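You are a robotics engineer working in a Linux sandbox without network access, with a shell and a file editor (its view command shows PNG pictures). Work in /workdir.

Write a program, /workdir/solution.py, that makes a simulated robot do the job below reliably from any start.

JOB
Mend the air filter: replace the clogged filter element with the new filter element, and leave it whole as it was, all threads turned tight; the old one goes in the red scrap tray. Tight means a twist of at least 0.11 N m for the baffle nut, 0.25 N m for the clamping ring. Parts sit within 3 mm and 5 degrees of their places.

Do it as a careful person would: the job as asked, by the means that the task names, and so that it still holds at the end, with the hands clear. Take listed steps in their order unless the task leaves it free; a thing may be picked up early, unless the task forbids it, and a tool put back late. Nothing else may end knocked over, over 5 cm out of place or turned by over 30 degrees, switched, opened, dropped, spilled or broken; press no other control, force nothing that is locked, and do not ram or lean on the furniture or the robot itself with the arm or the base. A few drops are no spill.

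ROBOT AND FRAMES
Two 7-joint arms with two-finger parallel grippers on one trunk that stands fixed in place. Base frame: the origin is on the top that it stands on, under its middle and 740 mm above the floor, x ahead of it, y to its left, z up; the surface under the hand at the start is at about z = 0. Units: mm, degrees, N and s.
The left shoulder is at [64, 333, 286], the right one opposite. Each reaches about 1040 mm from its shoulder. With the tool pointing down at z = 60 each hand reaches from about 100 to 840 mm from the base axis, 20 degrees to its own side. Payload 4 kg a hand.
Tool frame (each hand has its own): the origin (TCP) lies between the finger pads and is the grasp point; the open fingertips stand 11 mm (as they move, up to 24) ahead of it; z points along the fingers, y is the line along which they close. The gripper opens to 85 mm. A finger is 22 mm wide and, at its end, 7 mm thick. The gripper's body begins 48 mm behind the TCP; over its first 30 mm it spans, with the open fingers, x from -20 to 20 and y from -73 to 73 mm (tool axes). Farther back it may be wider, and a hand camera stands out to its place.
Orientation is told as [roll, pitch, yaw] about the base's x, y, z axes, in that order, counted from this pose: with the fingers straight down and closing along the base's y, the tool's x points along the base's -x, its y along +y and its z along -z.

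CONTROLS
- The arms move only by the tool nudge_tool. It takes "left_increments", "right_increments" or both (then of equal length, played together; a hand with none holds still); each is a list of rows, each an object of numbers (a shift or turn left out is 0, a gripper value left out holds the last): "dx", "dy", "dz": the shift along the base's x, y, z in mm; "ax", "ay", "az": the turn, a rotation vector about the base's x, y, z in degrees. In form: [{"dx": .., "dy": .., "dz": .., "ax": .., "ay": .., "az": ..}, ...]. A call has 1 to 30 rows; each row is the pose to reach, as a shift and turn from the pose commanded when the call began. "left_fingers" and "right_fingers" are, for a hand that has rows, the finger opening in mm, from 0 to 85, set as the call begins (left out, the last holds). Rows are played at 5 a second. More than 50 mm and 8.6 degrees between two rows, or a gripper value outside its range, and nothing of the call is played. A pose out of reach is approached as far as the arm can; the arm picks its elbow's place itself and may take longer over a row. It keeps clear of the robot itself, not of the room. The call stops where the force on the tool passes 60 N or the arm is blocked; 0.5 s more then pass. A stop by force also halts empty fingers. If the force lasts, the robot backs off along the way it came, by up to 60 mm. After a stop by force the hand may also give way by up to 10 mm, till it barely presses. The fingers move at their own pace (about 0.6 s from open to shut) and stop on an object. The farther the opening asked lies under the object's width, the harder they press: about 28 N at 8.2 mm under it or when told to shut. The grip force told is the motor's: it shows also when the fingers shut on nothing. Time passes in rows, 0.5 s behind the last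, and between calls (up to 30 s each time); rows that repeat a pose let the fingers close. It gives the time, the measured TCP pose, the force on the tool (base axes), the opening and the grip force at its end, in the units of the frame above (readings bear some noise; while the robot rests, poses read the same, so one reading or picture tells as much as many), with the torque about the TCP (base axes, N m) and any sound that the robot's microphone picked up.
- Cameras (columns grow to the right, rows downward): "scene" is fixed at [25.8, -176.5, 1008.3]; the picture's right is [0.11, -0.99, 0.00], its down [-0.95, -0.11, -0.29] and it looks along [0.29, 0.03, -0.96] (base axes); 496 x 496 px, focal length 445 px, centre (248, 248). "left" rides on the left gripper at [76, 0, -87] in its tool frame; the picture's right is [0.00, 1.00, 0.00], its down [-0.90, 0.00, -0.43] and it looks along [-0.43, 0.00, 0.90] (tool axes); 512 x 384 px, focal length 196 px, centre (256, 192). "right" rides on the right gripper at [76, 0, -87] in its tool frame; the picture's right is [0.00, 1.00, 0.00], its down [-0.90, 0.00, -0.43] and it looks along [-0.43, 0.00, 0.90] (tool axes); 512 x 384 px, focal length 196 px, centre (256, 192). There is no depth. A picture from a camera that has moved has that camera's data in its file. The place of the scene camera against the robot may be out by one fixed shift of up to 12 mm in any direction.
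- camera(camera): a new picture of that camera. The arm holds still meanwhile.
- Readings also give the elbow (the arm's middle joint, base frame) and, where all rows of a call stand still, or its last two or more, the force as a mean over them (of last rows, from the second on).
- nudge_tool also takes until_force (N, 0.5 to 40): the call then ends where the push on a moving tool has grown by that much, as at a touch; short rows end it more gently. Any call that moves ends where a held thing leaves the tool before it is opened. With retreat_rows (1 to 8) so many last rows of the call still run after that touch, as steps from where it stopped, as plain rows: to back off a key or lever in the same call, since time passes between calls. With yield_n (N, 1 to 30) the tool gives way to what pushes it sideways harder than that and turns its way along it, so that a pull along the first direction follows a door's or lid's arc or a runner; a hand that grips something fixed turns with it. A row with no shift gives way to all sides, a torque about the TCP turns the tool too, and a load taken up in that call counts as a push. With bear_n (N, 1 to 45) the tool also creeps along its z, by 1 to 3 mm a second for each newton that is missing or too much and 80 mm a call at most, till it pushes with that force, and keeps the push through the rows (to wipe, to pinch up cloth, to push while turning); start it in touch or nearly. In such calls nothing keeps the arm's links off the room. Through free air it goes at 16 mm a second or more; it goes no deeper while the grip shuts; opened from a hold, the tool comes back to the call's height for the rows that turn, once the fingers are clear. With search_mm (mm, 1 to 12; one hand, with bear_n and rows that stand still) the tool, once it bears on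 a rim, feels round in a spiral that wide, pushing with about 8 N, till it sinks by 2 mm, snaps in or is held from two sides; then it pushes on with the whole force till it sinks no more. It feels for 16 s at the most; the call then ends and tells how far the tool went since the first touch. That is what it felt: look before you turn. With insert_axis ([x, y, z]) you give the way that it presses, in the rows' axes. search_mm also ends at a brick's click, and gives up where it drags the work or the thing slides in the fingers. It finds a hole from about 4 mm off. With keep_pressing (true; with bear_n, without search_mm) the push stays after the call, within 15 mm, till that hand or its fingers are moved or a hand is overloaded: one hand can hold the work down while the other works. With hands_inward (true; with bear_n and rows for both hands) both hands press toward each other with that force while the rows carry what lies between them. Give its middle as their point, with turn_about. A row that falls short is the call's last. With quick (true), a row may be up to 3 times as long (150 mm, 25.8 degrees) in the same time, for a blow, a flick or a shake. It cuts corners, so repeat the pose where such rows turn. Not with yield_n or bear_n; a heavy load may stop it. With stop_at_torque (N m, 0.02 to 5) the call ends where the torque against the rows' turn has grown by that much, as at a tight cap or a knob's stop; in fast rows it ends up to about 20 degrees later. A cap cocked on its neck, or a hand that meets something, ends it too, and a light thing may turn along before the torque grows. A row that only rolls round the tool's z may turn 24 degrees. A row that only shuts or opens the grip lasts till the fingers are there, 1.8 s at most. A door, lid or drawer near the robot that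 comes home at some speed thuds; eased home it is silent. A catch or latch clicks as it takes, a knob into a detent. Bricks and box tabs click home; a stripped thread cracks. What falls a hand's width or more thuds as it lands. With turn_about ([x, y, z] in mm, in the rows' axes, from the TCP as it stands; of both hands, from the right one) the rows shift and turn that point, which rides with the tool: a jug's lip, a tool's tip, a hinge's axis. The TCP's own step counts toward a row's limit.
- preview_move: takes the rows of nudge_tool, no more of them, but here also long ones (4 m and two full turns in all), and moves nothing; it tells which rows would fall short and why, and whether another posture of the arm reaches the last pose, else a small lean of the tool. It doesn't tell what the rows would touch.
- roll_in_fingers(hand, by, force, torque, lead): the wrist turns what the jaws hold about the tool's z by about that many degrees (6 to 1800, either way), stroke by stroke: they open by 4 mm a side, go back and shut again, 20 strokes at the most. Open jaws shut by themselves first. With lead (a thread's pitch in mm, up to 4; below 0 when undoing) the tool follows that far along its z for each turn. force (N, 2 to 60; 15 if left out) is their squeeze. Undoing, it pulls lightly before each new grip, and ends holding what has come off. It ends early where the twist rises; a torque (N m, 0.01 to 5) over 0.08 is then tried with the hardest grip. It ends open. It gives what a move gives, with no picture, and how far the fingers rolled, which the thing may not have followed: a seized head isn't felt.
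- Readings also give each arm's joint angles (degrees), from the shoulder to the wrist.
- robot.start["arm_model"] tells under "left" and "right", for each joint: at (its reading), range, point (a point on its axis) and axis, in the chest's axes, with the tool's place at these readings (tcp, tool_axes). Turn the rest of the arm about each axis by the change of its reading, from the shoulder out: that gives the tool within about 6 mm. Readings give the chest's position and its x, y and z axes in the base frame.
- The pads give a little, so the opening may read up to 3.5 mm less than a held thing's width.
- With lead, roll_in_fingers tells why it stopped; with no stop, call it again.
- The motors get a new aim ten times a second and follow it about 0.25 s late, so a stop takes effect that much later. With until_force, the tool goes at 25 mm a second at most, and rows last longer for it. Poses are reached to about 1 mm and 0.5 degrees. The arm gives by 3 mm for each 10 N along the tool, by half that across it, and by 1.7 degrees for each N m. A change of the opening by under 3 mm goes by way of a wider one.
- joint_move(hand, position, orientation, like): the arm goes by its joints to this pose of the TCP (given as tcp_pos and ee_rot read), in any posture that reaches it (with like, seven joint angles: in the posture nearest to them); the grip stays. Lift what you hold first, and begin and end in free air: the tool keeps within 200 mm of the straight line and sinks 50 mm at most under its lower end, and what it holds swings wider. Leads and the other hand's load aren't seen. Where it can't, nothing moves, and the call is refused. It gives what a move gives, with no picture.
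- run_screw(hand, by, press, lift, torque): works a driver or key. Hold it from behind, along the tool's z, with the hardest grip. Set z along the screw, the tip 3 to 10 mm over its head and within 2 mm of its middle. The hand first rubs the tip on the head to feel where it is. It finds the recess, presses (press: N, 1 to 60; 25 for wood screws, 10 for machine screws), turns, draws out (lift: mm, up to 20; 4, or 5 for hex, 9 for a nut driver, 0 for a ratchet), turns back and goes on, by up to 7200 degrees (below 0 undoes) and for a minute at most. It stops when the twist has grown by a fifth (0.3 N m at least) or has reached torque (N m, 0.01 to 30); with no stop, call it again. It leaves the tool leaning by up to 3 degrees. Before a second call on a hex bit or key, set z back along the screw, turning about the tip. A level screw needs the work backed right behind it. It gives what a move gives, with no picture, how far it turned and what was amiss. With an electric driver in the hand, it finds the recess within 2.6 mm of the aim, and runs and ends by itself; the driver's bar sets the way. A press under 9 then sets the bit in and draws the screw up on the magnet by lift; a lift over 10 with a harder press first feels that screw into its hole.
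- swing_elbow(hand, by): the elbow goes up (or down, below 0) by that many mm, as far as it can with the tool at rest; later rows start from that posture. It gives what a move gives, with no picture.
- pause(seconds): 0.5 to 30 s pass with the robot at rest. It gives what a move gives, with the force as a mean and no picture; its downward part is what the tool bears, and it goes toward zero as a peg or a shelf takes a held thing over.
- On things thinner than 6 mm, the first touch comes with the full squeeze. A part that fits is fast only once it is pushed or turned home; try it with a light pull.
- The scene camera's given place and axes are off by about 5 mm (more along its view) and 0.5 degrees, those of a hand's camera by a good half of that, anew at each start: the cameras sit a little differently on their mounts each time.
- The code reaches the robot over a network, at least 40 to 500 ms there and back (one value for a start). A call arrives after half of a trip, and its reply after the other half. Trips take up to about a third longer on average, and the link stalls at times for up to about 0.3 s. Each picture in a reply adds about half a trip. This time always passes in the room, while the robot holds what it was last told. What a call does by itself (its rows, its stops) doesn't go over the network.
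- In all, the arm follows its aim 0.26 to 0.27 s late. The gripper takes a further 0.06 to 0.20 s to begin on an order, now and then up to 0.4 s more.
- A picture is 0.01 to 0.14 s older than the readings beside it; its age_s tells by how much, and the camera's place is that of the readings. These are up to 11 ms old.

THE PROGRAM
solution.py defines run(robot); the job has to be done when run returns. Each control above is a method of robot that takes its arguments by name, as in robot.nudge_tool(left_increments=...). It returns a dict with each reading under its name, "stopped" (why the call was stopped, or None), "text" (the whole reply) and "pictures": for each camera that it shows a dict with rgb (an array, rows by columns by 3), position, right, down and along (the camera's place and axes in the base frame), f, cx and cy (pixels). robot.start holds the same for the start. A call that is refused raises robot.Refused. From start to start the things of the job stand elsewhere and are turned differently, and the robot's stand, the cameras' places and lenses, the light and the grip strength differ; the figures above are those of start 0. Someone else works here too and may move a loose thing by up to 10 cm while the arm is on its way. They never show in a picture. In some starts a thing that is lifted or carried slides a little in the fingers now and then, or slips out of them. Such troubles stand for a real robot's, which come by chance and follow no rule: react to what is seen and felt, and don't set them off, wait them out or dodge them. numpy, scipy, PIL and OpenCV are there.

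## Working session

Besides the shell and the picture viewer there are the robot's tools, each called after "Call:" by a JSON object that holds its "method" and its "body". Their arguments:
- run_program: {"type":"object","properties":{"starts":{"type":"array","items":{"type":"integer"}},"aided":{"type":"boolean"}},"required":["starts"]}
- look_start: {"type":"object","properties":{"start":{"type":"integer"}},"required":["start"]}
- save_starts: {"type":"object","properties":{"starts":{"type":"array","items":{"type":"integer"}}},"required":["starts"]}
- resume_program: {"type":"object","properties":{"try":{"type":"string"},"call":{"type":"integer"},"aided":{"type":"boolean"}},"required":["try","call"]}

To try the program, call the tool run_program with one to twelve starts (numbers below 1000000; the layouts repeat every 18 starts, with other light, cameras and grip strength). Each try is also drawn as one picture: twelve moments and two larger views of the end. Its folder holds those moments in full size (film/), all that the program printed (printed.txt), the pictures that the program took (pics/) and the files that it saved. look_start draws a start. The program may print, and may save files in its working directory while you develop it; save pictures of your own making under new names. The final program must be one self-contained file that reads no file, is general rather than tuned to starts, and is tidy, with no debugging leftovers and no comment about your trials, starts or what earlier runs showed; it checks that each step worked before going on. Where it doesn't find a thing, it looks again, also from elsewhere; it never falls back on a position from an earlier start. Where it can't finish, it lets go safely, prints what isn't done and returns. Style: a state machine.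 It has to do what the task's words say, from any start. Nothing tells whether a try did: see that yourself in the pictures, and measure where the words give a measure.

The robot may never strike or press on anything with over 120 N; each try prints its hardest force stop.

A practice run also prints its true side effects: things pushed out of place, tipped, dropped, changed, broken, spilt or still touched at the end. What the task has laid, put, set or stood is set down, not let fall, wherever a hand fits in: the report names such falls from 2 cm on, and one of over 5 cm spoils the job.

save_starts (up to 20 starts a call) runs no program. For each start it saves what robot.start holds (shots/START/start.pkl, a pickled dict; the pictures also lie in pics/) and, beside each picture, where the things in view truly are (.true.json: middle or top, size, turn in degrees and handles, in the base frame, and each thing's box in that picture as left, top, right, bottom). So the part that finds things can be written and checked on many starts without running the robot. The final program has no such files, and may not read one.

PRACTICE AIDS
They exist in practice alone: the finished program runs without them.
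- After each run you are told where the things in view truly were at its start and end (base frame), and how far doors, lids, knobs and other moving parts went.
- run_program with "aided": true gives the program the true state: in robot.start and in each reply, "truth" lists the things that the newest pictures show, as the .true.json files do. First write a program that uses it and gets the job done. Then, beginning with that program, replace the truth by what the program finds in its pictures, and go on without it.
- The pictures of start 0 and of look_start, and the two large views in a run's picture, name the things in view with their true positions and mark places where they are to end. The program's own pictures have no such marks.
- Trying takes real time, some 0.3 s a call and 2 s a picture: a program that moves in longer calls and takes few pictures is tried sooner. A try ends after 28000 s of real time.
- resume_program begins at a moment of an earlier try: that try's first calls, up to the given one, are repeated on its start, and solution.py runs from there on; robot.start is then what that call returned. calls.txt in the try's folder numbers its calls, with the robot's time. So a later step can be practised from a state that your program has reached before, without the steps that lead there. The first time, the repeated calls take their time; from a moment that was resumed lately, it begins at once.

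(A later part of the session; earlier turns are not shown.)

```bash
cd /workdir; cat src/g_work.py
```

```text
# ---------------------------------------------------------------- looking, carrying and setting down

WRIST_BEHIND, ARM_REACH = 309.5, 727.0
TILTS = (0.0, 8.0, -8.0, 16.0, -16.0, 24.0, -24.0, 32.0, -32.0)
HOVER = 46.0
SURE = 0.55


class Worker:
    """The left hand and what it knows of the bench."""

    def __init__(self, robot):
        self.robot = robot
        self.hand, self.other = Hand(robot, "left"), Hand(robot, "right")
        self.mount = np.zeros(6)
        self.plate = self.tray = self.bench = None
        self.held = None
        self.stack = Part("bowl with its guard and ring", STACK, STACK_SEAT, 75.0, 39.8, 62.0, 70.0)
        self.nut = Part("baffle nut", NUT, NUT_SEAT, 18.5, 22.6, 42.0, 30.0)
        self.old = Part("clogged element", OLD_ELEMENT, ELEMENT_SEAT, 23.0, 25.6, 44.0, 62.0)
        self.new = Part("new element", NEW_ELEMENT, ELEMENT_SEAT, 23.0, 25.6, 44.0, 62.0, place="bench")
        self.parts = (self.stack, self.nut, self.old, self.new)

    # -- what is where

    def seat(self, part):
        return self.plate.at + UP * part.seat

    def put(self, part, place, foot=None):
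        part.place = place
        if foot is not None:
            part.seen = Sighting(part.shape, np.array(foot))

    def things(self, without=()):
        """The bodies of the filter and of the parts that stand about."""
        bodies = placed(HEAD_BODIES, self.plate.at, self.plate.yaw)
        for part in self.parts:
            if part not in without and part.place in ("filter", "bench", "tray") and part.seen:
                bodies += part.seen.bodies()
        return bodies

    def space(self, without=()):
        bodies = self.things(without) + placed([drum(68.0, 0.0, 400.0)], flat(self.other.shoulder))
        if self.tray:
            bodies += placed(TRAY_WALLS, self.tray.at, self.tray.yaw)
        return Space(self.bench, bodies)

    # -- choosing poses and ways

    def facing(self, point):
        """The yaw at which the wrist is in the middle of its range, for work at this point."""
        return bearing(self.hand.shoulder - point)

    def beside(self, point):
        """The point, moved off the other arm's shoulder until a hand has room to turn over it."""
        away = flat(point - self.other.shoulder)
        return point + away * max(0.0, 195.0 / np.linalg.norm(away) - 1.0)

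    def yaws(self, point):
        return self.facing(point) + np.arange(-150.0, 151.0, 15.0)

    def in_reach(self, pose):
        return np.linalg.norm(pose.at - WRIST_BEHIND * pose.axes()[:, 2] - self.hand.shoulder) < ARM_REACH

    def balls(self, pose):
        return self.held.balls(pose) if self.held else hand_balls(pose, self.hand.opening)

    def ways(self, start, goal, space):
        """Ways up, across and down to goal, as lists of poses with their cost, the best first."""
        middle = self.beside(self.plate.at + 100.0 * heading(self.facing(self.plate.at) - 30.0))
        found = []
        for height in np.arange(min(start.at[2], goal.at[2]), max(260.0, start.at[2] + 1.0), 15.0):
            ends = [pose.level(max(height, pose.at[2])) for pose in (start, goal)]
            for index, pose in enumerate((start, goal)):
                while not self.in_reach(ends[index]) and ends[index].at[2] > pose.at[2] + 5.0:
                    ends[index] = ends[index].raised(-5.0)
            hub = [replace(pose, at=middle + UP * height) for pose in (start, goal)]
            for extra, corners in ((0.0, ends), (25.0, [ends[0], *hub, ends[1]])):
                line = [pose for pair in zip(corners, corners[1:]) for pose in between(*pair, 15.0, 12.0)]
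                if all(self.in_reach(pose) for pose in line[:-1]):
                    cost = 4.0 * max(space.crowding(self.balls(pose)) for pose in line) + extra + 0.05 * height
                    found.append((cost, corners + [goal]))
        return [way for _, way in sorted(found, key=lambda entry: entry[0])]

    def way_to(self, goal, space, then=()):
        """The best way to goal that the arm can follow, and from there through the poses in then."""
        ways = self.ways(self.hand.aim, goal, space)
        direct, roundabout = ([way for way in ways if len(way) == size][:1] for size in (3, 5))
        for way in sorted(direct + roundabout, key=lambda way: [id(other) for other in ways].index(id(way))):
            if self.hand.can_follow(way + list(then)):
                return way
        return None

    def follow(self, way):
        corners = [self.hand.aim] + way
        step = 30.0 if self.held else 45.0
        self.hand.play([pose for pair in zip(corners, corners[1:]) for pose in between(*pair, step)] + [way[-1]])
        self.check_held()

    def travel(self, goal):
        way = self.way_to(goal, self.space())
        if way is None:
            raise Trouble("the arm finds no clear way")
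        self.follow(way)

    def rise_for(self, part, foot):
        return part.lift if apart(foot, self.plate.at) < 5.0 else HOVER

    def ranked(self, poses, part, space, rise):
        """Those of the poses at a part that are in reach, with their cost, the best first."""
        found = []
        for pose in poses:
            if self.in_reach(pose) and self.in_reach(pose.raised(rise)):
                cost = sum(space.crowding(hand_balls(pose.raised(up), part.opening)) for up in (0.0, rise))
                found.append((cost + 0.015 * abs(pose.yaw - self.hand.aim.yaw), pose))
        return sorted(found, key=lambda entry: entry[0])

    def takes(self, part, tilt, space):
        """Poses for taking a part with this lean of the hand; one that lies is taken across its axis."""
        seen, yaws = part.seen, self.yaws(part.seen.at)
        if seen.shape.period:
            yaws = [yaw for yaw in wrap(seen.yaw) + np.arange(-360.0, 361.0, 180.0) if yaws[0] - 8 < yaw < yaws[-1] + 8]
        return self.ranked([gripping(part, seen, yaw, tilt) for yaw in yaws], part, space, self.rise_for(part, seen.at))

    def puts(self, hold, targets, tilt, space, yaws=None):
        """Poses for leaving a held part, each with its cost and its target, the best first."""
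        found = []
        for rank, target in enumerate(targets):
            poses = [hold.over(target, yaw, tilt) for yaw in (self.yaws(target) if yaws is None else yaws)]
            found += [(cost + 4.0 * rank, pose, target) for cost, pose in
                      self.ranked(poses, hold.part, space, self.rise_for(hold.part, target))[:4]]
        return sorted(found, key=lambda entry: entry[0])

    def grasps(self, part, targets, tilts=TILTS):
        """Poses for taking a part that also let it be put at one of the targets, the best first."""
        space, found = self.space(without=(part,)), []
        for tilt in tilts:
            takes = self.takes(part, tilt, space)[:4]
            puts = takes and self.puts(Hold(part, takes[0][1], part.width), targets, tilt, space)
            if puts:
                found += [(cost + puts[0][0] + 0.6 * abs(tilt), pose) for cost, pose in takes]
        return [pose for _, pose in sorted(found, key=lambda entry: entry[0])]

    def free_spots(self, part):
        """Bare places on the bench near the filter with room for the hand, the best first."""
        space = self.space(without=(part,))
        ticks = np.arange(-230.0, 231.0, 10.0)
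        spots = np.array([self.plate.at + [x, y, 0.0] for x in ticks for y in ticks])
        room = space.gaps(np.c_[spots, np.full(len(spots), part.radius)])
        merit = np.minimum(room, 60.0) - 0.12 * np.linalg.norm(spots - self.plate.at, axis=1)
        found = []
        for index in np.argsort(-merit):
            spot = spots[index]
            if room[index] > 10.0 and all(apart(spot, other) > 35.0 for _, other in found):
                poses = [gripping(part, Sighting(part.shape, spot), yaw) for yaw in self.yaws(spot)]
                found += [(cost - merit[index], spot) for cost, _ in self.ranked(poses, part, space, 130.0)[:1]]
            if len(found) == 8:
                break
        if not found:
            raise Trouble(f"there is no room to set the {part.name} down")
        return [spot for _, spot in sorted(found, key=lambda entry: entry[0])]

    # -- looking

    def look(self):
        picture = self.robot.camera(camera="left")["pictures"]["left"]
        return View(picture, 0.0 if self.held else float(self.hand.read("width")), self.mount)

    def views_of(self, point):
        """Pictures of a point's surroundings, each from another side."""
        space, used = self.space(), []
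        for _ in range(5):
            found = []
            for yaw in self.yaws(point)[::2]:
                for back in (0.0, 55.0, 110.0):
                    for height in (150.0, 205.0):
                        pose = Pose(flat(point) + back * heading(yaw) + UP * height, yaw,
                                    self.hand.aim.tilt if self.held else 0.0)
                        if not self.in_reach(pose):
                            continue
                        eye = pose.at + pose.axes() @ [76.0, 0.0, -87.0]
                        sight = np.linspace(point + UP * 20.0, eye, 12)[3:]
                        cost = 4.0 * space.crowding(self.balls(pose)) + space.crowding(np.c_[sight, np.full(9, 8.0)])
                        cost += 0.02 * (np.linalg.norm(pose.at - self.hand.aim.at) + abs(yaw - self.hand.aim.yaw))
                        cost += 0.05 * abs(back - 55.0) + sum(max(0.0, 70.0 - abs(yaw - old)) for old in used)
                        found.append((cost, pose))
            for _, pose in sorted(found, key=lambda entry: entry[0])[:8]:
                way = self.way_to(pose, space)
                if way:
                    self.follow(way)
                    used.append(pose.yaw)
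                    yield self.look()
                    break

    def spot(self, view, part, near, span):
        """The part, if this picture shows it standing on the bench near a place."""
        others = self.things(without=(part,))
        guess = fit(view, Sighting(part.shape, flat(near)), others)
        for found in sorted([guess] + search(view, [part.shape], flat(near), span, others), key=lambda f: -f.score):
            if found.score > SURE and not self.bench.cluttered(found):
                return found
        return None

    def locate(self, part):
        """Finds a part that was last on the bench, looking from other sides as long as it isn't seen."""
        near = part.seen.at
        for view in self.views_of(near):
            found = self.spot(view, part, near, 130.0) or self.spot(view, part, self.plate.at, 260.0)
            if found:
                part.seen = found
                return
        raise Trouble(f"the {part.name} is not to be seen")

    def spot_tray(self, view, near, span):
        found = search(view, [TRAY], flat(near), span, self.things(), count=2)
        return found[0] if found and found[0].score > SURE else None

    def locate_tray(self):
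        near = (self.tray or self.plate).at
        for view in self.views_of(near):
            found = self.spot_tray(view, near, 260.0)
            if found:
                self.tray = found
                return
        raise Trouble("the scrap tray is not to be seen")

    # -- taking and leaving

    def slipped(self):
        return self.hand.read("width") < min(self.held.width, self.held.part.width) - 5.0

    def check_held(self):
        if self.held and self.slipped():
            raise Trouble(f"the {self.held.part.name} slipped out of the fingers")

    def go_over(self, part, poses):
        """Brings the open hand over a part, and gives the first of the poses that the arm can take."""
        self.hand.fingers(part.opening, rest=1)
        space, rise = self.space(), self.rise_for(part, part.seen.at)
        for pose in poses[:14]:
            way = self.way_to(pose.raised(HOVER), space, then=[pose, pose.raised(rise)])
            if way:
                self.follow(way)
                return pose
        raise Trouble(f"the hand cannot get at the {part.name}")

    def close_on(self, part, pose):
        """Goes down round a part and grips it."""
        self.hand.settle()
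        if self.hand.go(pose, step=5.0, rest=1, until_force=6.0):
            raise Trouble(f"the fingers met something on their way down to the {part.name}")
        self.hand.settle()
        widest = 2.0 * part.radius if part.seen.shape.lean else part.width
        if not part.width - 3.0 < self.hand.fingers(part.width - 12.0) < widest + 3.0:
            raise Trouble(f"the fingers did not close on the {part.name}")

    def take_from_bench(self, part, targets, tilts=TILTS):
        """Picks a part up; a last look from close by shows whether it still is where it was seen."""
        for _ in range(5):
            self.locate(part)
            pose = self.go_over(part, self.grasps(part, targets, tilts))
            found = self.spot(self.look(), part, part.seen.at, 25.0)
            if found and apart(found.at, part.seen.at) < 5.0:
                part.seen = found
                pose = gripping(part, found, pose.yaw, pose.tilt)
                self.hand.go(pose.raised(HOVER), rest=1)
                self.close_on(part, pose)
                if not self.lift(part, HOVER):
                    raise Trouble(f"the {part.name} does not come away from the bench")
                return
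            part.seen = self.spot(self.look(), part, part.seen.at, 130.0) or part.seen
        raise Trouble(f"the {part.name} does not stay where it is seen")

    def lift(self, part, rise):
        """Raises a gripped part, gently at first. False if it holds fast."""
        start, before = self.hand.aim, part.place
        self.held = Hold(part, replace(start, at=self.hand.read("tcp_pos")), float(self.hand.read("width")))
        self.put(part, "hand")
        if self.hand.go(start.raised(10.0), step=2.0, until_force=9.0):
            self.held = None
            self.put(part, before)
            self.hand.go(start, step=3.0)
            return False
        self.hand.go(start.raised(rise), step=10.0, rest=1)
        self.check_held()
        return True

    def bring_over(self, targets, yaws=None, tilt=None):
        """Carries the held part to above the first target that suits, and gives the pose for leaving it."""
        part, space = self.held.part, self.space()
        for _, pose, target in self.puts(self.held, targets, self.hand.aim.tilt if tilt is None else tilt, space,
                                         yaws)[:14]:
            way = self.way_to(pose.raised(self.rise_for(part, target)), space, then=[pose])
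            if way:
                self.follow(way)
                return pose, target
        raise Trouble(f"the arm finds no way to carry the {part.name}")

    def lower(self, pose, early=14.0):
        """Lowers the held part until it bears, and tells how far over the pose that was."""
        self.hand.settle()
        if not self.hand.go(pose.raised(early), step=5.0, until_force=4.0):
            if not self.hand.go(pose.raised(-8.0), step=1.5, until_force=3.0):
                raise Trouble(f"nothing bears the {self.held.part.name}")
        self.check_held()
        return float(self.hand.read("tcp_pos")[2] - pose.at[2])

    def seat_held(self, pose, early):
        """Lowers the held part on to the filter, feeling for its seat if it bears too soon."""
        if self.lower(pose, early) > 2.5:
            self.hand.feel(3.0, 6.0)
            self.check_held()
        if self.hand.read("tcp_pos")[2] - pose.at[2] > early - 3.0 or apart(self.hand.aim.at, pose.at) > 6.0:
            raise Trouble(f"the {self.held.part.name} does not go down to its seat")

    def let_go(self, place, foot):
        part, self.held = self.held.part, None
        self.put(part, place, foot)
        self.hand.fingers(part.opening)
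        self.hand.go(self.hand.aim.raised(HOVER), step=10.0, rest=2)

    def park(self):
        """Sets the held part down on a bare place of the bench, and sees that it stands."""
        part = self.held.part
        spots = self.free_spots(part)
        while spots:
            pose, spot = self.bring_over(spots)
            if self.lower(pose) < 13.0:
                self.let_go("bench", spot)
                if not self.spot(self.look(), part, spot, 25.0):
                    self.locate(part)
                return
            self.hand.go(pose.raised(HOVER + 25.0), step=10.0)
            spots = [other for other in spots if apart(other, spot) > 50.0]
        raise Trouble(f"there is no room to set the {part.name} down")
```

```bash
cd /workdir; cat src/h_job.py src/z_run.py; cat dev/build.sh dev/ed.py dev/lg dev/resume.sh
```

```text
# ---------------------------------------------------------------- the job

RING_TILT, RING_HEIGHT, RING_WIDTH, RING_PITCH = 62.0, 78.0, 59.0, 2.0
RING_STROKE = (-63.0, 2.0)
NUT_STROKES, NUT_PITCH = ((15.0, 155.0), (25.0, 135.0), (40.0, 120.0)), 1.0
RING_TWIST, NUT_TWIST = 0.5, 0.17
SIDE_POSTURE = (50.0, -8.0, 122.0, 41.0, -60.0, 5.0)
ATTEMPTS = 4


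class Job(Worker):
    """The state machine. Each state does one step, checks it, and names the next."""

    def __init__(self, robot):
        super().__init__(robot)
        self.upright_posture = self.stroke = None
        self.ring_rise = self.nut_rise = 0.0
        self.ring_free, self.ring_tight, self.nut_tight = False, False, False

    def run(self):
        state, failures = self.survey, []
        while state:
            try:
                state = state()
            except (Trouble, self.robot.Refused) as trouble:
                print(f"{state.__name__}: {trouble}")
                failures.append(state)
                state = self.recover if failures.count(state) < ATTEMPTS else self.give_up

    def next_step(self):
        """The state that follows from where the parts are."""
        if self.bench is None:
            return self.survey
        if self.old.place != "tray":
            if self.stack.place == "filter":
                return self.remove_stack if self.ring_free else self.undo_ring
            return self.remove_nut if self.nut.place == "filter" else self.scrap_old
        if self.new.place != "filter":
            return self.fit_new
        if not self.nut_tight:
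            return self.tighten_nut if self.nut.place == "filter" else self.start_nut
        if not self.ring_tight:
            return self.tighten_ring if self.stack.place == "filter" else self.fit_stack
        return self.finish

    def recover(self):
        raise RuntimeError("recover")

    def give_up(self):
        return None

    # -- survey

    def survey(self):
        self.other.go(Pose(self.other.shoulder + [70.0, -390.0, 145.0], -45.0))
        plate = self.sight_filter()
        facing, views = self.facing(plate.at), []
        for near, ahead, height, turn in ((130.0, 70.0, 330.0, -83.0), (110.0, 40.0, 300.0, 0.0),
                                          (30.0, 0.0, 205.0, 0.0), (20.0, 0.0, 205.0, 77.0),
                                          (20.0, 0.0, 205.0, 152.0), (130.0, 10.0, 300.0, 110.0),
                                          (150.0, 170.0, 330.0, 75.0)):
            point = self.beside(plate.at + near * heading(facing) + ahead * heading(facing - 90.0))
            pose = Pose(point + UP * height, facing + turn)
            if self.hand.can_follow([pose]):
                self.hand.go(pose, rest=2, fingers=85.0)
                views.append(self.look())
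        if len(views) < 4:
            raise Trouble("the hand cannot look at the filter from enough sides")
        plate = find_filter(views)
        if plate is None:
            raise Trouble("the filter is not to be seen from close by")
        self.plate, self.mount = calibrate(views, plate)
        for part in (self.stack, self.nut, self.old):
            self.put(part, "filter", self.seat(part))
        best = [max((found for view in views for found in search(view, [shape], self.plate.at, 260.0, self.things())),
                    key=lambda found: found.score, default=None) for shape in (TRAY, NEW_ELEMENT)]
        self.tray, self.new.seen = (found if found and found.score > SURE else None for found in best)
        self.bench = Bench(self.plate, views, [body for found in (self.tray, self.new.seen) if found
                                               for body in found.bodies()])
        if self.tray is None:
            self.locate_tray()
        if self.new.seen is None:
            raise Trouble("the new element is not to be seen")
        return self.undo_ring

    def sight_filter(self):
        """The filter's rough place, from the fixed camera or else from the hand's as it goes along the bench."""
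        plate = find_filter([View(self.robot.camera(camera="scene")["pictures"]["scene"])])
        for y in (-120.0, 60.0, 240.0):
            for yaw in (90.0, 0.0):
                pose = Pose(np.array([300.0, y, 350.0]), yaw)
                if plate is None and self.hand.can_follow([pose]):
                    self.hand.go(pose, rest=1)
                    plate = find_filter([self.look()])
        if plate is None:
            raise Trouble("the filter is not to be seen")
        return plate

    # -- the clamping ring, which the hand takes from the side

    def at_ring(self, turn, back=5.0, up=0.0):
        yaw = self.facing(self.plate.at) + turn
        return Pose(self.plate.at + back * heading(yaw) + UP * (RING_HEIGHT + self.ring_rise + up), yaw, RING_TILT)

    def over_filter(self):
        facing = self.facing(self.plate.at)
        return Pose(self.beside(self.plate.at + 60.0 * heading(facing)) + UP * 230.0, facing - 15.0)

    def reach_for_ring(self):
        self.travel(self.over_filter())
        self.hand.fingers(85.0, rest=1)
        self.upright_posture = self.hand.read("joint angles")
        entry = self.at_ring(-23.0, 90.0, 125.0)
        wrist = entry.at - WRIST_BEHIND * entry.axes()[:, 2]
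        self.hand.jump(entry, (-bearing(wrist - self.hand.shoulder),) + SIDE_POSTURE)
        self.hand.go(self.at_ring(-23.0, 70.0, 32.0), step=30.0, rest=1)
        self.hand.settle(1.0)
        if self.hand.go(self.at_ring(-23.0), step=5.0, rest=1, until_force=8.0):
            raise Trouble("the fingers met something on their way to the ring")
        self.hand.settle(1.0)

    def leave_ring(self):
        self.hand.fingers(80.0)
        if apart(self.hand.aim.at, self.plate.at) < 20.0:
            self.swing_round_ring(-23.0)
        self.hand.go(self.at_ring(-23.0, 70.0, 32.0), step=20.0, fingers=85.0)
        self.hand.go(self.at_ring(-23.0, 90.0, 150.0))
        self.hand.jump(self.over_filter(), self.upright_posture)
        self.upright_posture = None

    def swing_round_ring(self, turn, step=8.0, up=0.0, wait=0, **options):
        start = self.hand.aim.yaw - self.facing(self.plate.at)
        turns = np.linspace(start, turn, max(1, math.ceil(abs(turn - start) / step)) + 1)[1:]
        return self.hand.play([self.hand.aim] * wait + [self.at_ring(value, up=up) for value in turns], **options)

    def grip_ring(self, turn):
        self.swing_round_ring(turn, step=8.3, wait=3, fingers=75.0)
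        if abs(self.hand.fingers(RING_WIDTH - 10.0, rest=1) - RING_WIDTH) > 3.5:
            raise Trouble("the fingers did not close on the ring")

    def is_fast(self, pull=5.0):
        """Whether what the fingers grip holds against a light pull upward."""
        start = self.hand.aim
        fast = self.hand.go(start.raised(pull), step=1.0, rest=2, until_force=6.0)
        self.hand.go(start.raised(0.0 if fast else 1.5), step=3.0)
        return fast

    def undo_ring(self):
        self.reach_for_ring()
        low, high = RING_STROKE
        for _ in range(26):
            self.grip_ring(low)
            self.ring_rise = min(6.5, self.ring_rise + RING_PITCH * (high - low) / 360.0)
            self.swing_round_ring(high)
            if self.ring_rise > 5.3 and not self.is_fast():
                self.ring_free = True
                self.leave_ring()
                return self.remove_stack
        raise Trouble("the ring does not come off its thread")

    def tighten_ring(self):
        self.reach_for_ring()
        low, high = RING_STROKE
        for _ in range(26):
            self.grip_ring(high)
            self.ring_rise = max(0.0, self.ring_rise - RING_PITCH * (high - low) / 360.0)
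            step = 8.0 if self.ring_rise > 1.5 else 5.0
            if self.swing_round_ring(low, step, up=-0.4, stop_at_torque=0.25) and self.ring_rise < 3.0:
                self.grip_ring(high - 20.0)
                if self.swing_round_ring(high - 49.0, step=1.0, stop_at_torque=RING_TWIST):
                    self.ring_tight = True
                    self.leave_ring()
                    return self.finish
        raise Trouble("the ring does not come tight")

    # -- the baffle nut, which the hand takes from above

    def at_nut(self, turn, up=0.0):
        seen = Sighting(NUT, self.seat(self.nut) + UP * (self.nut_rise + up))
        return gripping(self.nut, seen, self.facing(self.plate.at) + turn)

    def nut_stroke(self):
        """The longest stroke on the nut for which the arm has room."""
        for low, high in NUT_STROKES:
            if self.way_to(self.at_nut(low, HOVER), self.space(), then=[self.at_nut(low), self.at_nut(high)]):
                return low, high
        raise Trouble("the hand has no room to turn the baffle nut")

    def reach_for_nut(self, turn):
        if apart(self.hand.aim.at, self.plate.at) > 5.0 or self.hand.aim.at[2] > self.at_nut(turn, 15.0).at[2]:
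            self.hand.fingers(self.nut.opening, rest=1)
            self.travel(self.at_nut(turn, HOVER))
            self.close_on(self.nut, self.at_nut(turn))

    def open_round_nut(self, turn):
        start = replace(self.at_nut(turn), yaw=self.hand.aim.yaw)
        self.hand.play([start] * 3 + between(start, self.at_nut(turn), turn=23.5), fingers=36.0)

    def grip_nut(self, turn):
        self.open_round_nut(turn)
        if abs(self.hand.fingers(self.nut.width - 12.0, rest=1) - self.nut.width) > 3.0:
            raise Trouble("the fingers did not close on the baffle nut")

    def remove_nut(self):
        low, high = self.stroke = self.nut_stroke()
        self.reach_for_nut(low)
        for _ in range(int(3200.0 / (high - low))):
            self.nut_rise = min(6.5, self.nut_rise + NUT_PITCH * (high - low) / 360.0)
            self.hand.go(self.at_nut(high), turn=8.5 if self.nut_rise < 0.5 else 20.0, rest=1)
            self.put(self.nut, "filter", self.seat(self.nut) + UP * self.nut_rise)
            if self.nut_rise > 5.3 and self.lift(self.nut, self.nut.lift - self.nut_rise):
                self.park()
                return self.scrap_old
            self.grip_nut(low)
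        raise Trouble("the baffle nut does not come off its thread")

    def start_nut(self):
        low, high = self.stroke
        self.take_from_bench(self.nut, [self.seat(self.nut)], tilts=(0.0,))
        pose, _ = self.bring_over([self.seat(self.nut)], yaws=[self.facing(self.plate.at) + high])
        self.seat_held(pose.raised(self.nut_rise), early=16.0)
        start = self.hand.aim
        self.hand.go(replace(start.raised(-1.2), yaw=start.yaw - (high - low)), turn=10.0, rest=1)
        if not self.is_fast():
            raise Trouble("the baffle nut does not take the thread")
        self.nut_rise -= NUT_PITCH * (high - low) / 360.0
        self.held = None
        self.put(self.nut, "filter", self.seat(self.nut))
        return self.tighten_nut

    def tighten_nut(self):
        low, high = self.stroke
        self.reach_for_nut(high)
        for _ in range(int(3200.0 / (high - low))):
            self.grip_nut(high)
            self.nut_rise = max(0.0, self.nut_rise - NUT_PITCH * (high - low) / 360.0)
            turn = 20.0 if self.nut_rise > 1.0 else 10.0
            seated = self.hand.go(self.at_nut(low, -0.4), turn=turn, stop_at_torque=0.1)
            if (seated and self.nut_rise < 2.0) or self.nut_rise == 0.0:
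                self.open_round_nut(high - 30.0)
                if self.hand.tighten(90.0, NUT_PITCH, NUT_TWIST):
                    self.nut_tight = True
                    self.hand.fingers(self.nut.opening, rest=1)
                    self.hand.go(self.hand.aim.raised(HOVER), step=15.0)
                    return self.fit_stack
        raise Trouble("the baffle nut does not come tight")

    # -- the parts that are only lifted and set down

    def take_from_filter(self, part, targets):
        self.close_on(part, self.go_over(part, self.grasps(part, targets)))
        return self.lift(part, part.lift)

    def remove_stack(self):
        if not self.take_from_filter(self.stack, self.free_spots(self.stack)[:3]):
            self.ring_free = False
            raise Trouble("the ring still holds the bowl")
        self.park()
        return self.remove_nut

    def tray_spots(self):
        towards = heading(self.facing(self.tray.at))
        return [self.tray.at + UP * TRAY_FLOOR + shift * towards for shift in (0.0, 12.0)]

    def scrap_old(self):
        self.locate_tray()
        if not self.take_from_filter(self.old, self.tray_spots()):
            raise Trouble("the clogged element does not come away")
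        for _ in range(5):
            pose, spot = self.bring_over(self.tray_spots())
            found = self.spot_tray(self.look(), self.tray.at, 130.0)
            if found and apart(found.at, self.tray.at) < 7.0:
                break
            self.locate_tray()
        else:
            raise Trouble("the scrap tray does not stay where it is seen")
        if self.lower(pose) > 13.0:
            raise Trouble("the clogged element does not reach the tray's floor")
        self.let_go("tray", spot)
        return self.fit_new

    def fit_new(self):
        self.take_from_bench(self.new, [self.seat(self.new)])
        pose, seat = self.bring_over([self.seat(self.new)])
        if self.lower(pose) > 13.0:
            raise Trouble("the new element does not go down to its seat")
        self.let_go("filter", seat)
        found = fit(self.look(), self.new.seen)
        note("new", found.at, found.score)
        return self.start_nut

    def fit_stack(self):
        self.take_from_bench(self.stack, [self.seat(self.stack)])
        pose, seat = self.bring_over([self.seat(self.stack)])
        self.seat_held(pose.raised(1.4), early=20.0)
        self.let_go("filter", seat)
        self.look()
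        return self.tighten_ring

    def finish(self):
        self.look()
        return None


def run(robot):
    Job(robot).run()
#!/bin/bash
cd /workdir
if [ "$1" = final ]; then cat src/*.py > solution.py; else cat src/*.py ${1:-} dev/foot.py > solution.py; fi
python3 -c "import ast;ast.parse(open('/workdir/solution.py').read())" && wc -l solution.py
def sub(p,a,b,cnt=1):
    p='/workdir/src/'+p; s=open(p).read(); assert a in s,(p,a); open(p,'w').write(s.replace(a,b,cnt))
def cut(p,a,b,new=''):
    p='/workdir/src/'+p; s=open(p).read(); i=s.index(a); j=s.index(b,i) if b else len(s); open(p,'w').write(s[:i]+new+s[j:])
#!/bin/bash
# lg RUN [from] [to] : compact log
f=$(ls -d /workdir/runs/$1*/ | head -1)log.txt
awk -v a=${2:-0} -v b=${3:-99999} '{ if ($1+0>0) n=$1+0; if (n>=a && n<=b) print }' $f | cut -c1-${W:-190}
#!/bin/bash
# resume.sh runs/NNN/state_N_name.pkl [override.py]
cd /workdir
b=$(basename $1 .pkl); n=$(echo $b | cut -d_ -f2); name=$(echo $b | cut -d_ -f3-)
( echo; echo "RESUME = ('$(base64 -w0 $1)', '$name', $n)"; [ -n "$2" ] && cat $2 ) > /tmp/resume_part.py
dev/build.sh /tmp/resume_part.py; echo "try $(basename $(dirname $1)) call $n"
```

```bash
cd /workdir; cat dev/foot.py; echo ------; cat dev/x3.py; echo -----; cat dev/lib.py; echo ----; cat /tmp/t2.py; nproc; free -g
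```

```text
# ---- dev logging
_run = run
RESUME = globals().get('RESUME')
def run(robot):
    import sys, traceback, time, builtins, pickle, io, base64, zlib
    log = open('log.txt', 'w')
    last = {}
    SKIP = ('run', '_nudge', 'play', 'go', '<module>', 'call', '<lambda>', '_run_module_as_main', '_run_code', 'main', 'wrapped', '<genexpr>')
    def f1(v): return str([round(float(a), 1) for a in v]).replace(' ', '')
    class Proxy:
        start = robot.start; Refused = robot.Refused; n = RESUME[2] if RESUME else 0
        def __getattr__(self, name):
            def call(**kw):
                who = [f.name for f in traceback.extract_stack()[:-1] if f.name not in SKIP]
                who = '>'.join(who[-3:]); Proxy.n += 1
                try: r = getattr(robot, name)(**kw)
                except Exception as e:
                    print(Proxy.n, who, name, 'REFUSED', e, file=log, flush=True); raise
                if name == 'preview_move':
                    if 'short' in r['text']: print(Proxy.n, who, 'preview', r['text'][:150], file=log, flush=True)
                    return r
                ch = []
                for x in r.get('truth', []):
                    if 'centre' in x and any(k in x['name'] for k in ('filter', 'nut', 'ring', 'guard', 'scrap')):
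                        v = [int(a) for a in (*x['centre'], x['yaw'], x['tilt'])]
                        if last.get(x['name']) != v: ch.append(x['name'].split()[0][:3] + x['name'].split()[-1][:3] + str(v).replace(' ', '')); last[x['name']] = v
                if name == 'camera':
                    print(Proxy.n, who, 'PIC', *ch, file=log, flush=True); return r
                ex = [l[:90] for l in r['text'].split('\n') if not l.startswith(('left_', 'right', 'chest', 'time_s', 'left joints', ' '))]
                print(Proxy.n, int(r['time_s']), who, f1(r['left_tcp_pos']), f1(r['left_ee_rot']), 'w', r['left_width'], 'F', f1(r['left_force']), 'Tz', r['left_ft_torque'][2], *ch, *ex, file=log, flush=True)
                return r
            return call
    globals()['print'] = lambda *a, **k: (builtins.print(*a, **k), None if 'file' in k else builtins.print('##', *a, file=log, flush=True))
    globals()['note'] = lambda *a: builtins.print('##', *a, file=log, flush=True)
    proxy = Proxy()
    names = {id(v): k for k, v in globals().items() if isinstance(v, (Shape, type)) and getattr(v, '__module__', Shape.__module__) == Shape.__module__}
    class P(pickle.Pickler):
        def persistent_id(self, o): return 'robot' if o is proxy else names.get(id(o))
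    class U(pickle.Unpickler):
        def persistent_load(self, k): return proxy if k == 'robot' else globals()[k]
    def checkpoint(name):
        plain = getattr(Job, name)
        def wrapped(self):
            note('STATE', name, 'after call', Proxy.n)
            keep = self.hand.reply, self.other.reply
            self.hand.reply, self.other.reply = ({k: v for k, v in r.items() if k not in ('pictures', 'truth', 'arm_model')} for r in keep)
            try:
                b = io.BytesIO(); P(b).dump(self); open(f'state_{Proxy.n}_{name}.pkl', 'wb').write(zlib.compress(b.getvalue()))
            except Exception as e: note('no checkpoint', e)
            self.hand.reply, self.other.reply = keep
            return plain(self)
        wrapped.__name__ = name
        setattr(Job, name, wrapped)
    for name in ('survey', 'undo_ring', 'remove_stack', 'remove_nut', 'undo_nut', 'scrap_old', 'fit_new', 'start_nut', 'tighten_nut', 'fit_stack', 'tighten_ring', 'finish', 'recover', 'give_up'):
        if hasattr(Job, name): checkpoint(name)
    try:
        if RESUME:
            job = U(io.BytesIO(zlib.decompress(base64.b64decode(RESUME[0])))).load()
            if 'patch_job' in globals(): patch_job(job)
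            job.survey = getattr(job, RESUME[1])
            job.run()
        else:
            _run(proxy)
    except Exception:
        note(traceback.format_exc()); raise
------
import random, pickle
NAMES={'bowl with its guard and ring':'filter bowl','baffle nut':'baffle nut','clogged element':'clogged filter element','new element':'new filter element'}
def recover(self):
    if self.stack.place=='filter' and not self.ring_free and self.upright_posture is None and self.bench:
        self.hand.fingers(62.0); self.hand.go(self.hand.aim.level(230.0)); return self.undo_ring
    self.look(); return None
Job.recover = recover
def scrap_old(self):
    rnd=random.Random(float(self.robot.start['left_tcp_pos'][0])); truth={}; data=[]
    def shot(part,kind):
        r=self.robot.camera(camera='left')
        for t in r['truth']: truth[t['name']]=t
        data.append(dict(pic=r['pictures']['left'],opening=float(self.hand.read('width')),mount=self.mount,truth=r['truth'],part=part.name,kind=kind))
    for part in (self.old,self.nut,self.new,self.stack):
        try:
            if part is self.old: targets=self.tray_spots(); self.take_from_filter(part,targets)
            else: targets=[self.seat(part)]; self.take_from_bench(part,targets)
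        except Trouble as t:
            note('skip',t); self.held=None; self.hand.fingers(60.0); self.hand.go(self.hand.aim.level(200.0)); continue
        follow=self.follow
        def dropping(way):
            corners=[self.hand.aim]+way
            line=[pose for pair in zip(corners,corners[1:]) for pose in between(*pair,30.0)]
            k=rnd.randrange(1,max(2,len(line)-2))
            self.hand.play(line[:k]); note('drop',part.name,'at',self.hand.aim.at.round())
            self.hand.play(line[k:k+4]+[line[k:k+4][-1]]*8,fingers=part.width+14)
        self.follow=dropping
        try: self.bring_over(targets)
        except Trouble as t: note('t',t)
        self.follow=follow; self.held=None; self.put(part,'lost')
        self.hand.fingers(60.0); self.hand.go(self.hand.aim.level(max(190.0,self.hand.aim.at[2])))
        near=flat(self.hand.aim.at); truth.pop(NAMES[part.name],None); n=0
        look=self.look; self.look=lambda: shot(part,'far')
        for _ in self.views_of(near):
            n+=1
            if NAMES[part.name] in truth or n==4: break
        if NAMES[part.name] in truth:
            t=truth[NAMES[part.name]]; note('landed',t['name'],t['centre'],t['yaw'],t['tilt'], *[(truth[k]['centre'],truth[k]['tilt']) for k in ('bowl guard','clamping ring') if part is self.stack and k in truth])
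            n=0; self.look=lambda: shot(part,'near')
            for _ in self.views_of(flat(t['centre'])):
                n+=1
                if n==3: break
            if t['centre'][2]>0 and part is not self.stack:
                pose=Pose(np.array(t['centre'])+UP*70,self.hand.aim.yaw)
                way=self.way_to(pose,self.space())
                if way and self.space().crowding(hand_balls(pose,44.0))<12: self.hand.fingers(44.0); self.follow(way); shot(part,'hover')
        else: note('landed nowhere',part.name)
        self.look=look
        pickle.dump(data,open('drops.pkl','wb'))
    return None
Job.scrap_old=scrap_old
-----
import sys,glob,json,pickle,os
from PIL import Image,ImageDraw
exec(''.join(open(f).read() for f in sorted(glob.glob('/workdir/src/*.py'))))
sys.path.insert(0,'/workdir/dev'); import vis
np.set_printoptions(precision=2,suppress=True,linewidth=200)
def truth0(i,name):
    for cam in ('scene','left','right'):
        for t in json.load(open(f'/workdir/shots/{i%18}/pics/000_{cam}.true.json'))['things']:
            if t['name']==name: return t
FY={i:truth0(i,'clamping ring')['centre'][1] for i in range(18)}
def tile(v,centre,half,s,dots=()):
    u0,v0=int(centre[0]-half),int(centre[1]-half)
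    im=Image.fromarray(v.rgb.astype(np.uint8)).crop((u0,v0,u0+2*half,v0+2*half)).resize((2*half*s,2*half*s),Image.BICUBIC); d=ImageDraw.Draw(im)
    for uv,col in dots:
        for a in (np.reshape(uv,(-1,2))+0.5-[u0,v0])*s: d.rectangle([a[0]-.5,a[1]-.5,a[0]+.5,a[1]+.5],fill=col)
    return im
def sheet(ims,cols,out='/tmp/m.png'):
    w=max(i.width for i in ims);h=max(i.height for i in ims)
    W=Image.new('RGB',(w*cols,h*((len(ims)+cols-1)//cols)))
    for k,i in enumerate(ims): W.paste(i,(w*(k%cols),h*(k//cols)))
    W.save(out)

import zlib,io
class _U(pickle.Unpickler):
    def persistent_load(self,k): return None if k=='robot' else globals()[k]
def job_of(run,name='undo_ring'):
    return _U(io.BytesIO(zlib.decompress(open(sorted(glob.glob(f'/workdir/runs/{run}/state_*_{name}.pkl'))[0],'rb').read()))).load()
def pics(run): return sorted(glob.glob(f'/workdir/runs/{run}/pics/*_left.png'))
def overlay(v,th,half=30,s=6,covers=()):
    pts,nr,px,fd=trace(v,th,covers,2)
    return tile(v,v.project(th.at+UP*10),half,s,[(v.project(pts),'cyan'),(px[fd],'red')])
----
exec(open('/workdir/dev/lib.py').read())
NAMES={'bowl with its guard and ring':'filter bowl','baffle nut':'baffle nut','clogged element':'clogged filter element','new element':'new filter element'}
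SH={'filter bowl':STACK,'baffle nut':NUT,'clogged filter element':OLD_ELEMENT,'new filter element':NEW_ELEMENT}
def records():
    for f in sorted(glob.glob('/workdir/runs/022_*/drops.pkl')):
        for k,d in enumerate(pickle.load(open(f,'rb'))):
            t=[t for t in d['truth'] if t['name']==NAMES[d['part']]]
            if t: yield f.split('/')[-2][9:],d,t[0]
if __name__=='__main__':
    ims=[];last=None
    for run,d,t in records():
        if t['tilt']<20 and not (t['name']=='baffle nut' and run in('11','16')): continue
        v=View(d['pic'],d['opening'],d['mount']); S=SH[t['name']]; c=np.array(t['centre'])
        head=placed(HEAD_BODIES,np.array([200,FY[int(run)%18],0.]))
        res=[]
        for s in (S,)+FALLEN[S]:
            f=search(v,[s],flat(c)+UP*(4 if S is OLD_ELEMENT else 0),40.0,head); res.append(f[0] if f else Sighting(s,np.zeros(3)))
        if last!=(run,t['name']): print(); print(run,t['name'][:5],t['tilt'],end=': ')
        last=(run,t['name']); print(d['kind'][0]+' '.join(f'{r.score*100:.0f}/{min(99,apart(r.at,c)):.0f}'+(f'@{wrap(r.yaw):.0f}' if r.shape.period else '') for r in res),end=' | ')
        if t['tilt']>20 and d['kind']!='far':
            b=min(res,key=lambda r:abs(r.shape.lean-t['tilt'])); half=48 if S is STACK else 24
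            pts,nr,px,fd=trace(v,b,head,2) if b.score else (np.zeros((0,3)),0,np.zeros((0,2)),np.zeros(0,bool))
            ims.append(tile(v,v.project(c),half,192//(2*half),[(v.project(pts),'cyan')]))
    sheet(ims,8)
2
               total        used        free      shared  buff/cache   available
Mem:               3           0           3           0           0           3
Swap:              0           0           0
```

```bash
cd /workdir; ls runs | tail -40; W=150 dev/lg 021_start_2 0 400 | head -5; ls runs/021*2 | head -30
```

```text
014_start22
014_start25
014_start27
014_start29
014_start30
014_start35
014_start39
014_start40
015_start16
016_start10
016_start16
016_start2
016_start5
017_start0
018_start0
019_start1
019_start3
020_start3
021_start1
021_start10
021_start11
021_start13
021_start14
021_start16
021_start2
021_start6
021_start7
021_start9
022_start11
022_start12
022_start15
022_start16
022_start17
022_start19
022_start24
022_start28
022_start36
022_start4
022_start5
022_start8
calls.txt
film
film.png
log.txt
pics
printed.txt
solution.py
state_0_survey.pkl
state_108_remove_nut.pkl
state_179_scrap_old.pkl
state_198_fit_new.pkl
state_221_start_nut.pkl
state_23_undo_ring.pkl
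state_243_tighten_nut.pkl
state_292_fit_stack.pkl
state_315_tighten_ring.pkl
state_382_finish.pkl
state_92_remove_stack.pklls: cannot access '/workdir/runs/021_start_2*/': No such file or directory
awk: fatal: cannot open file `log.txt' for reading: No such file or directory
```

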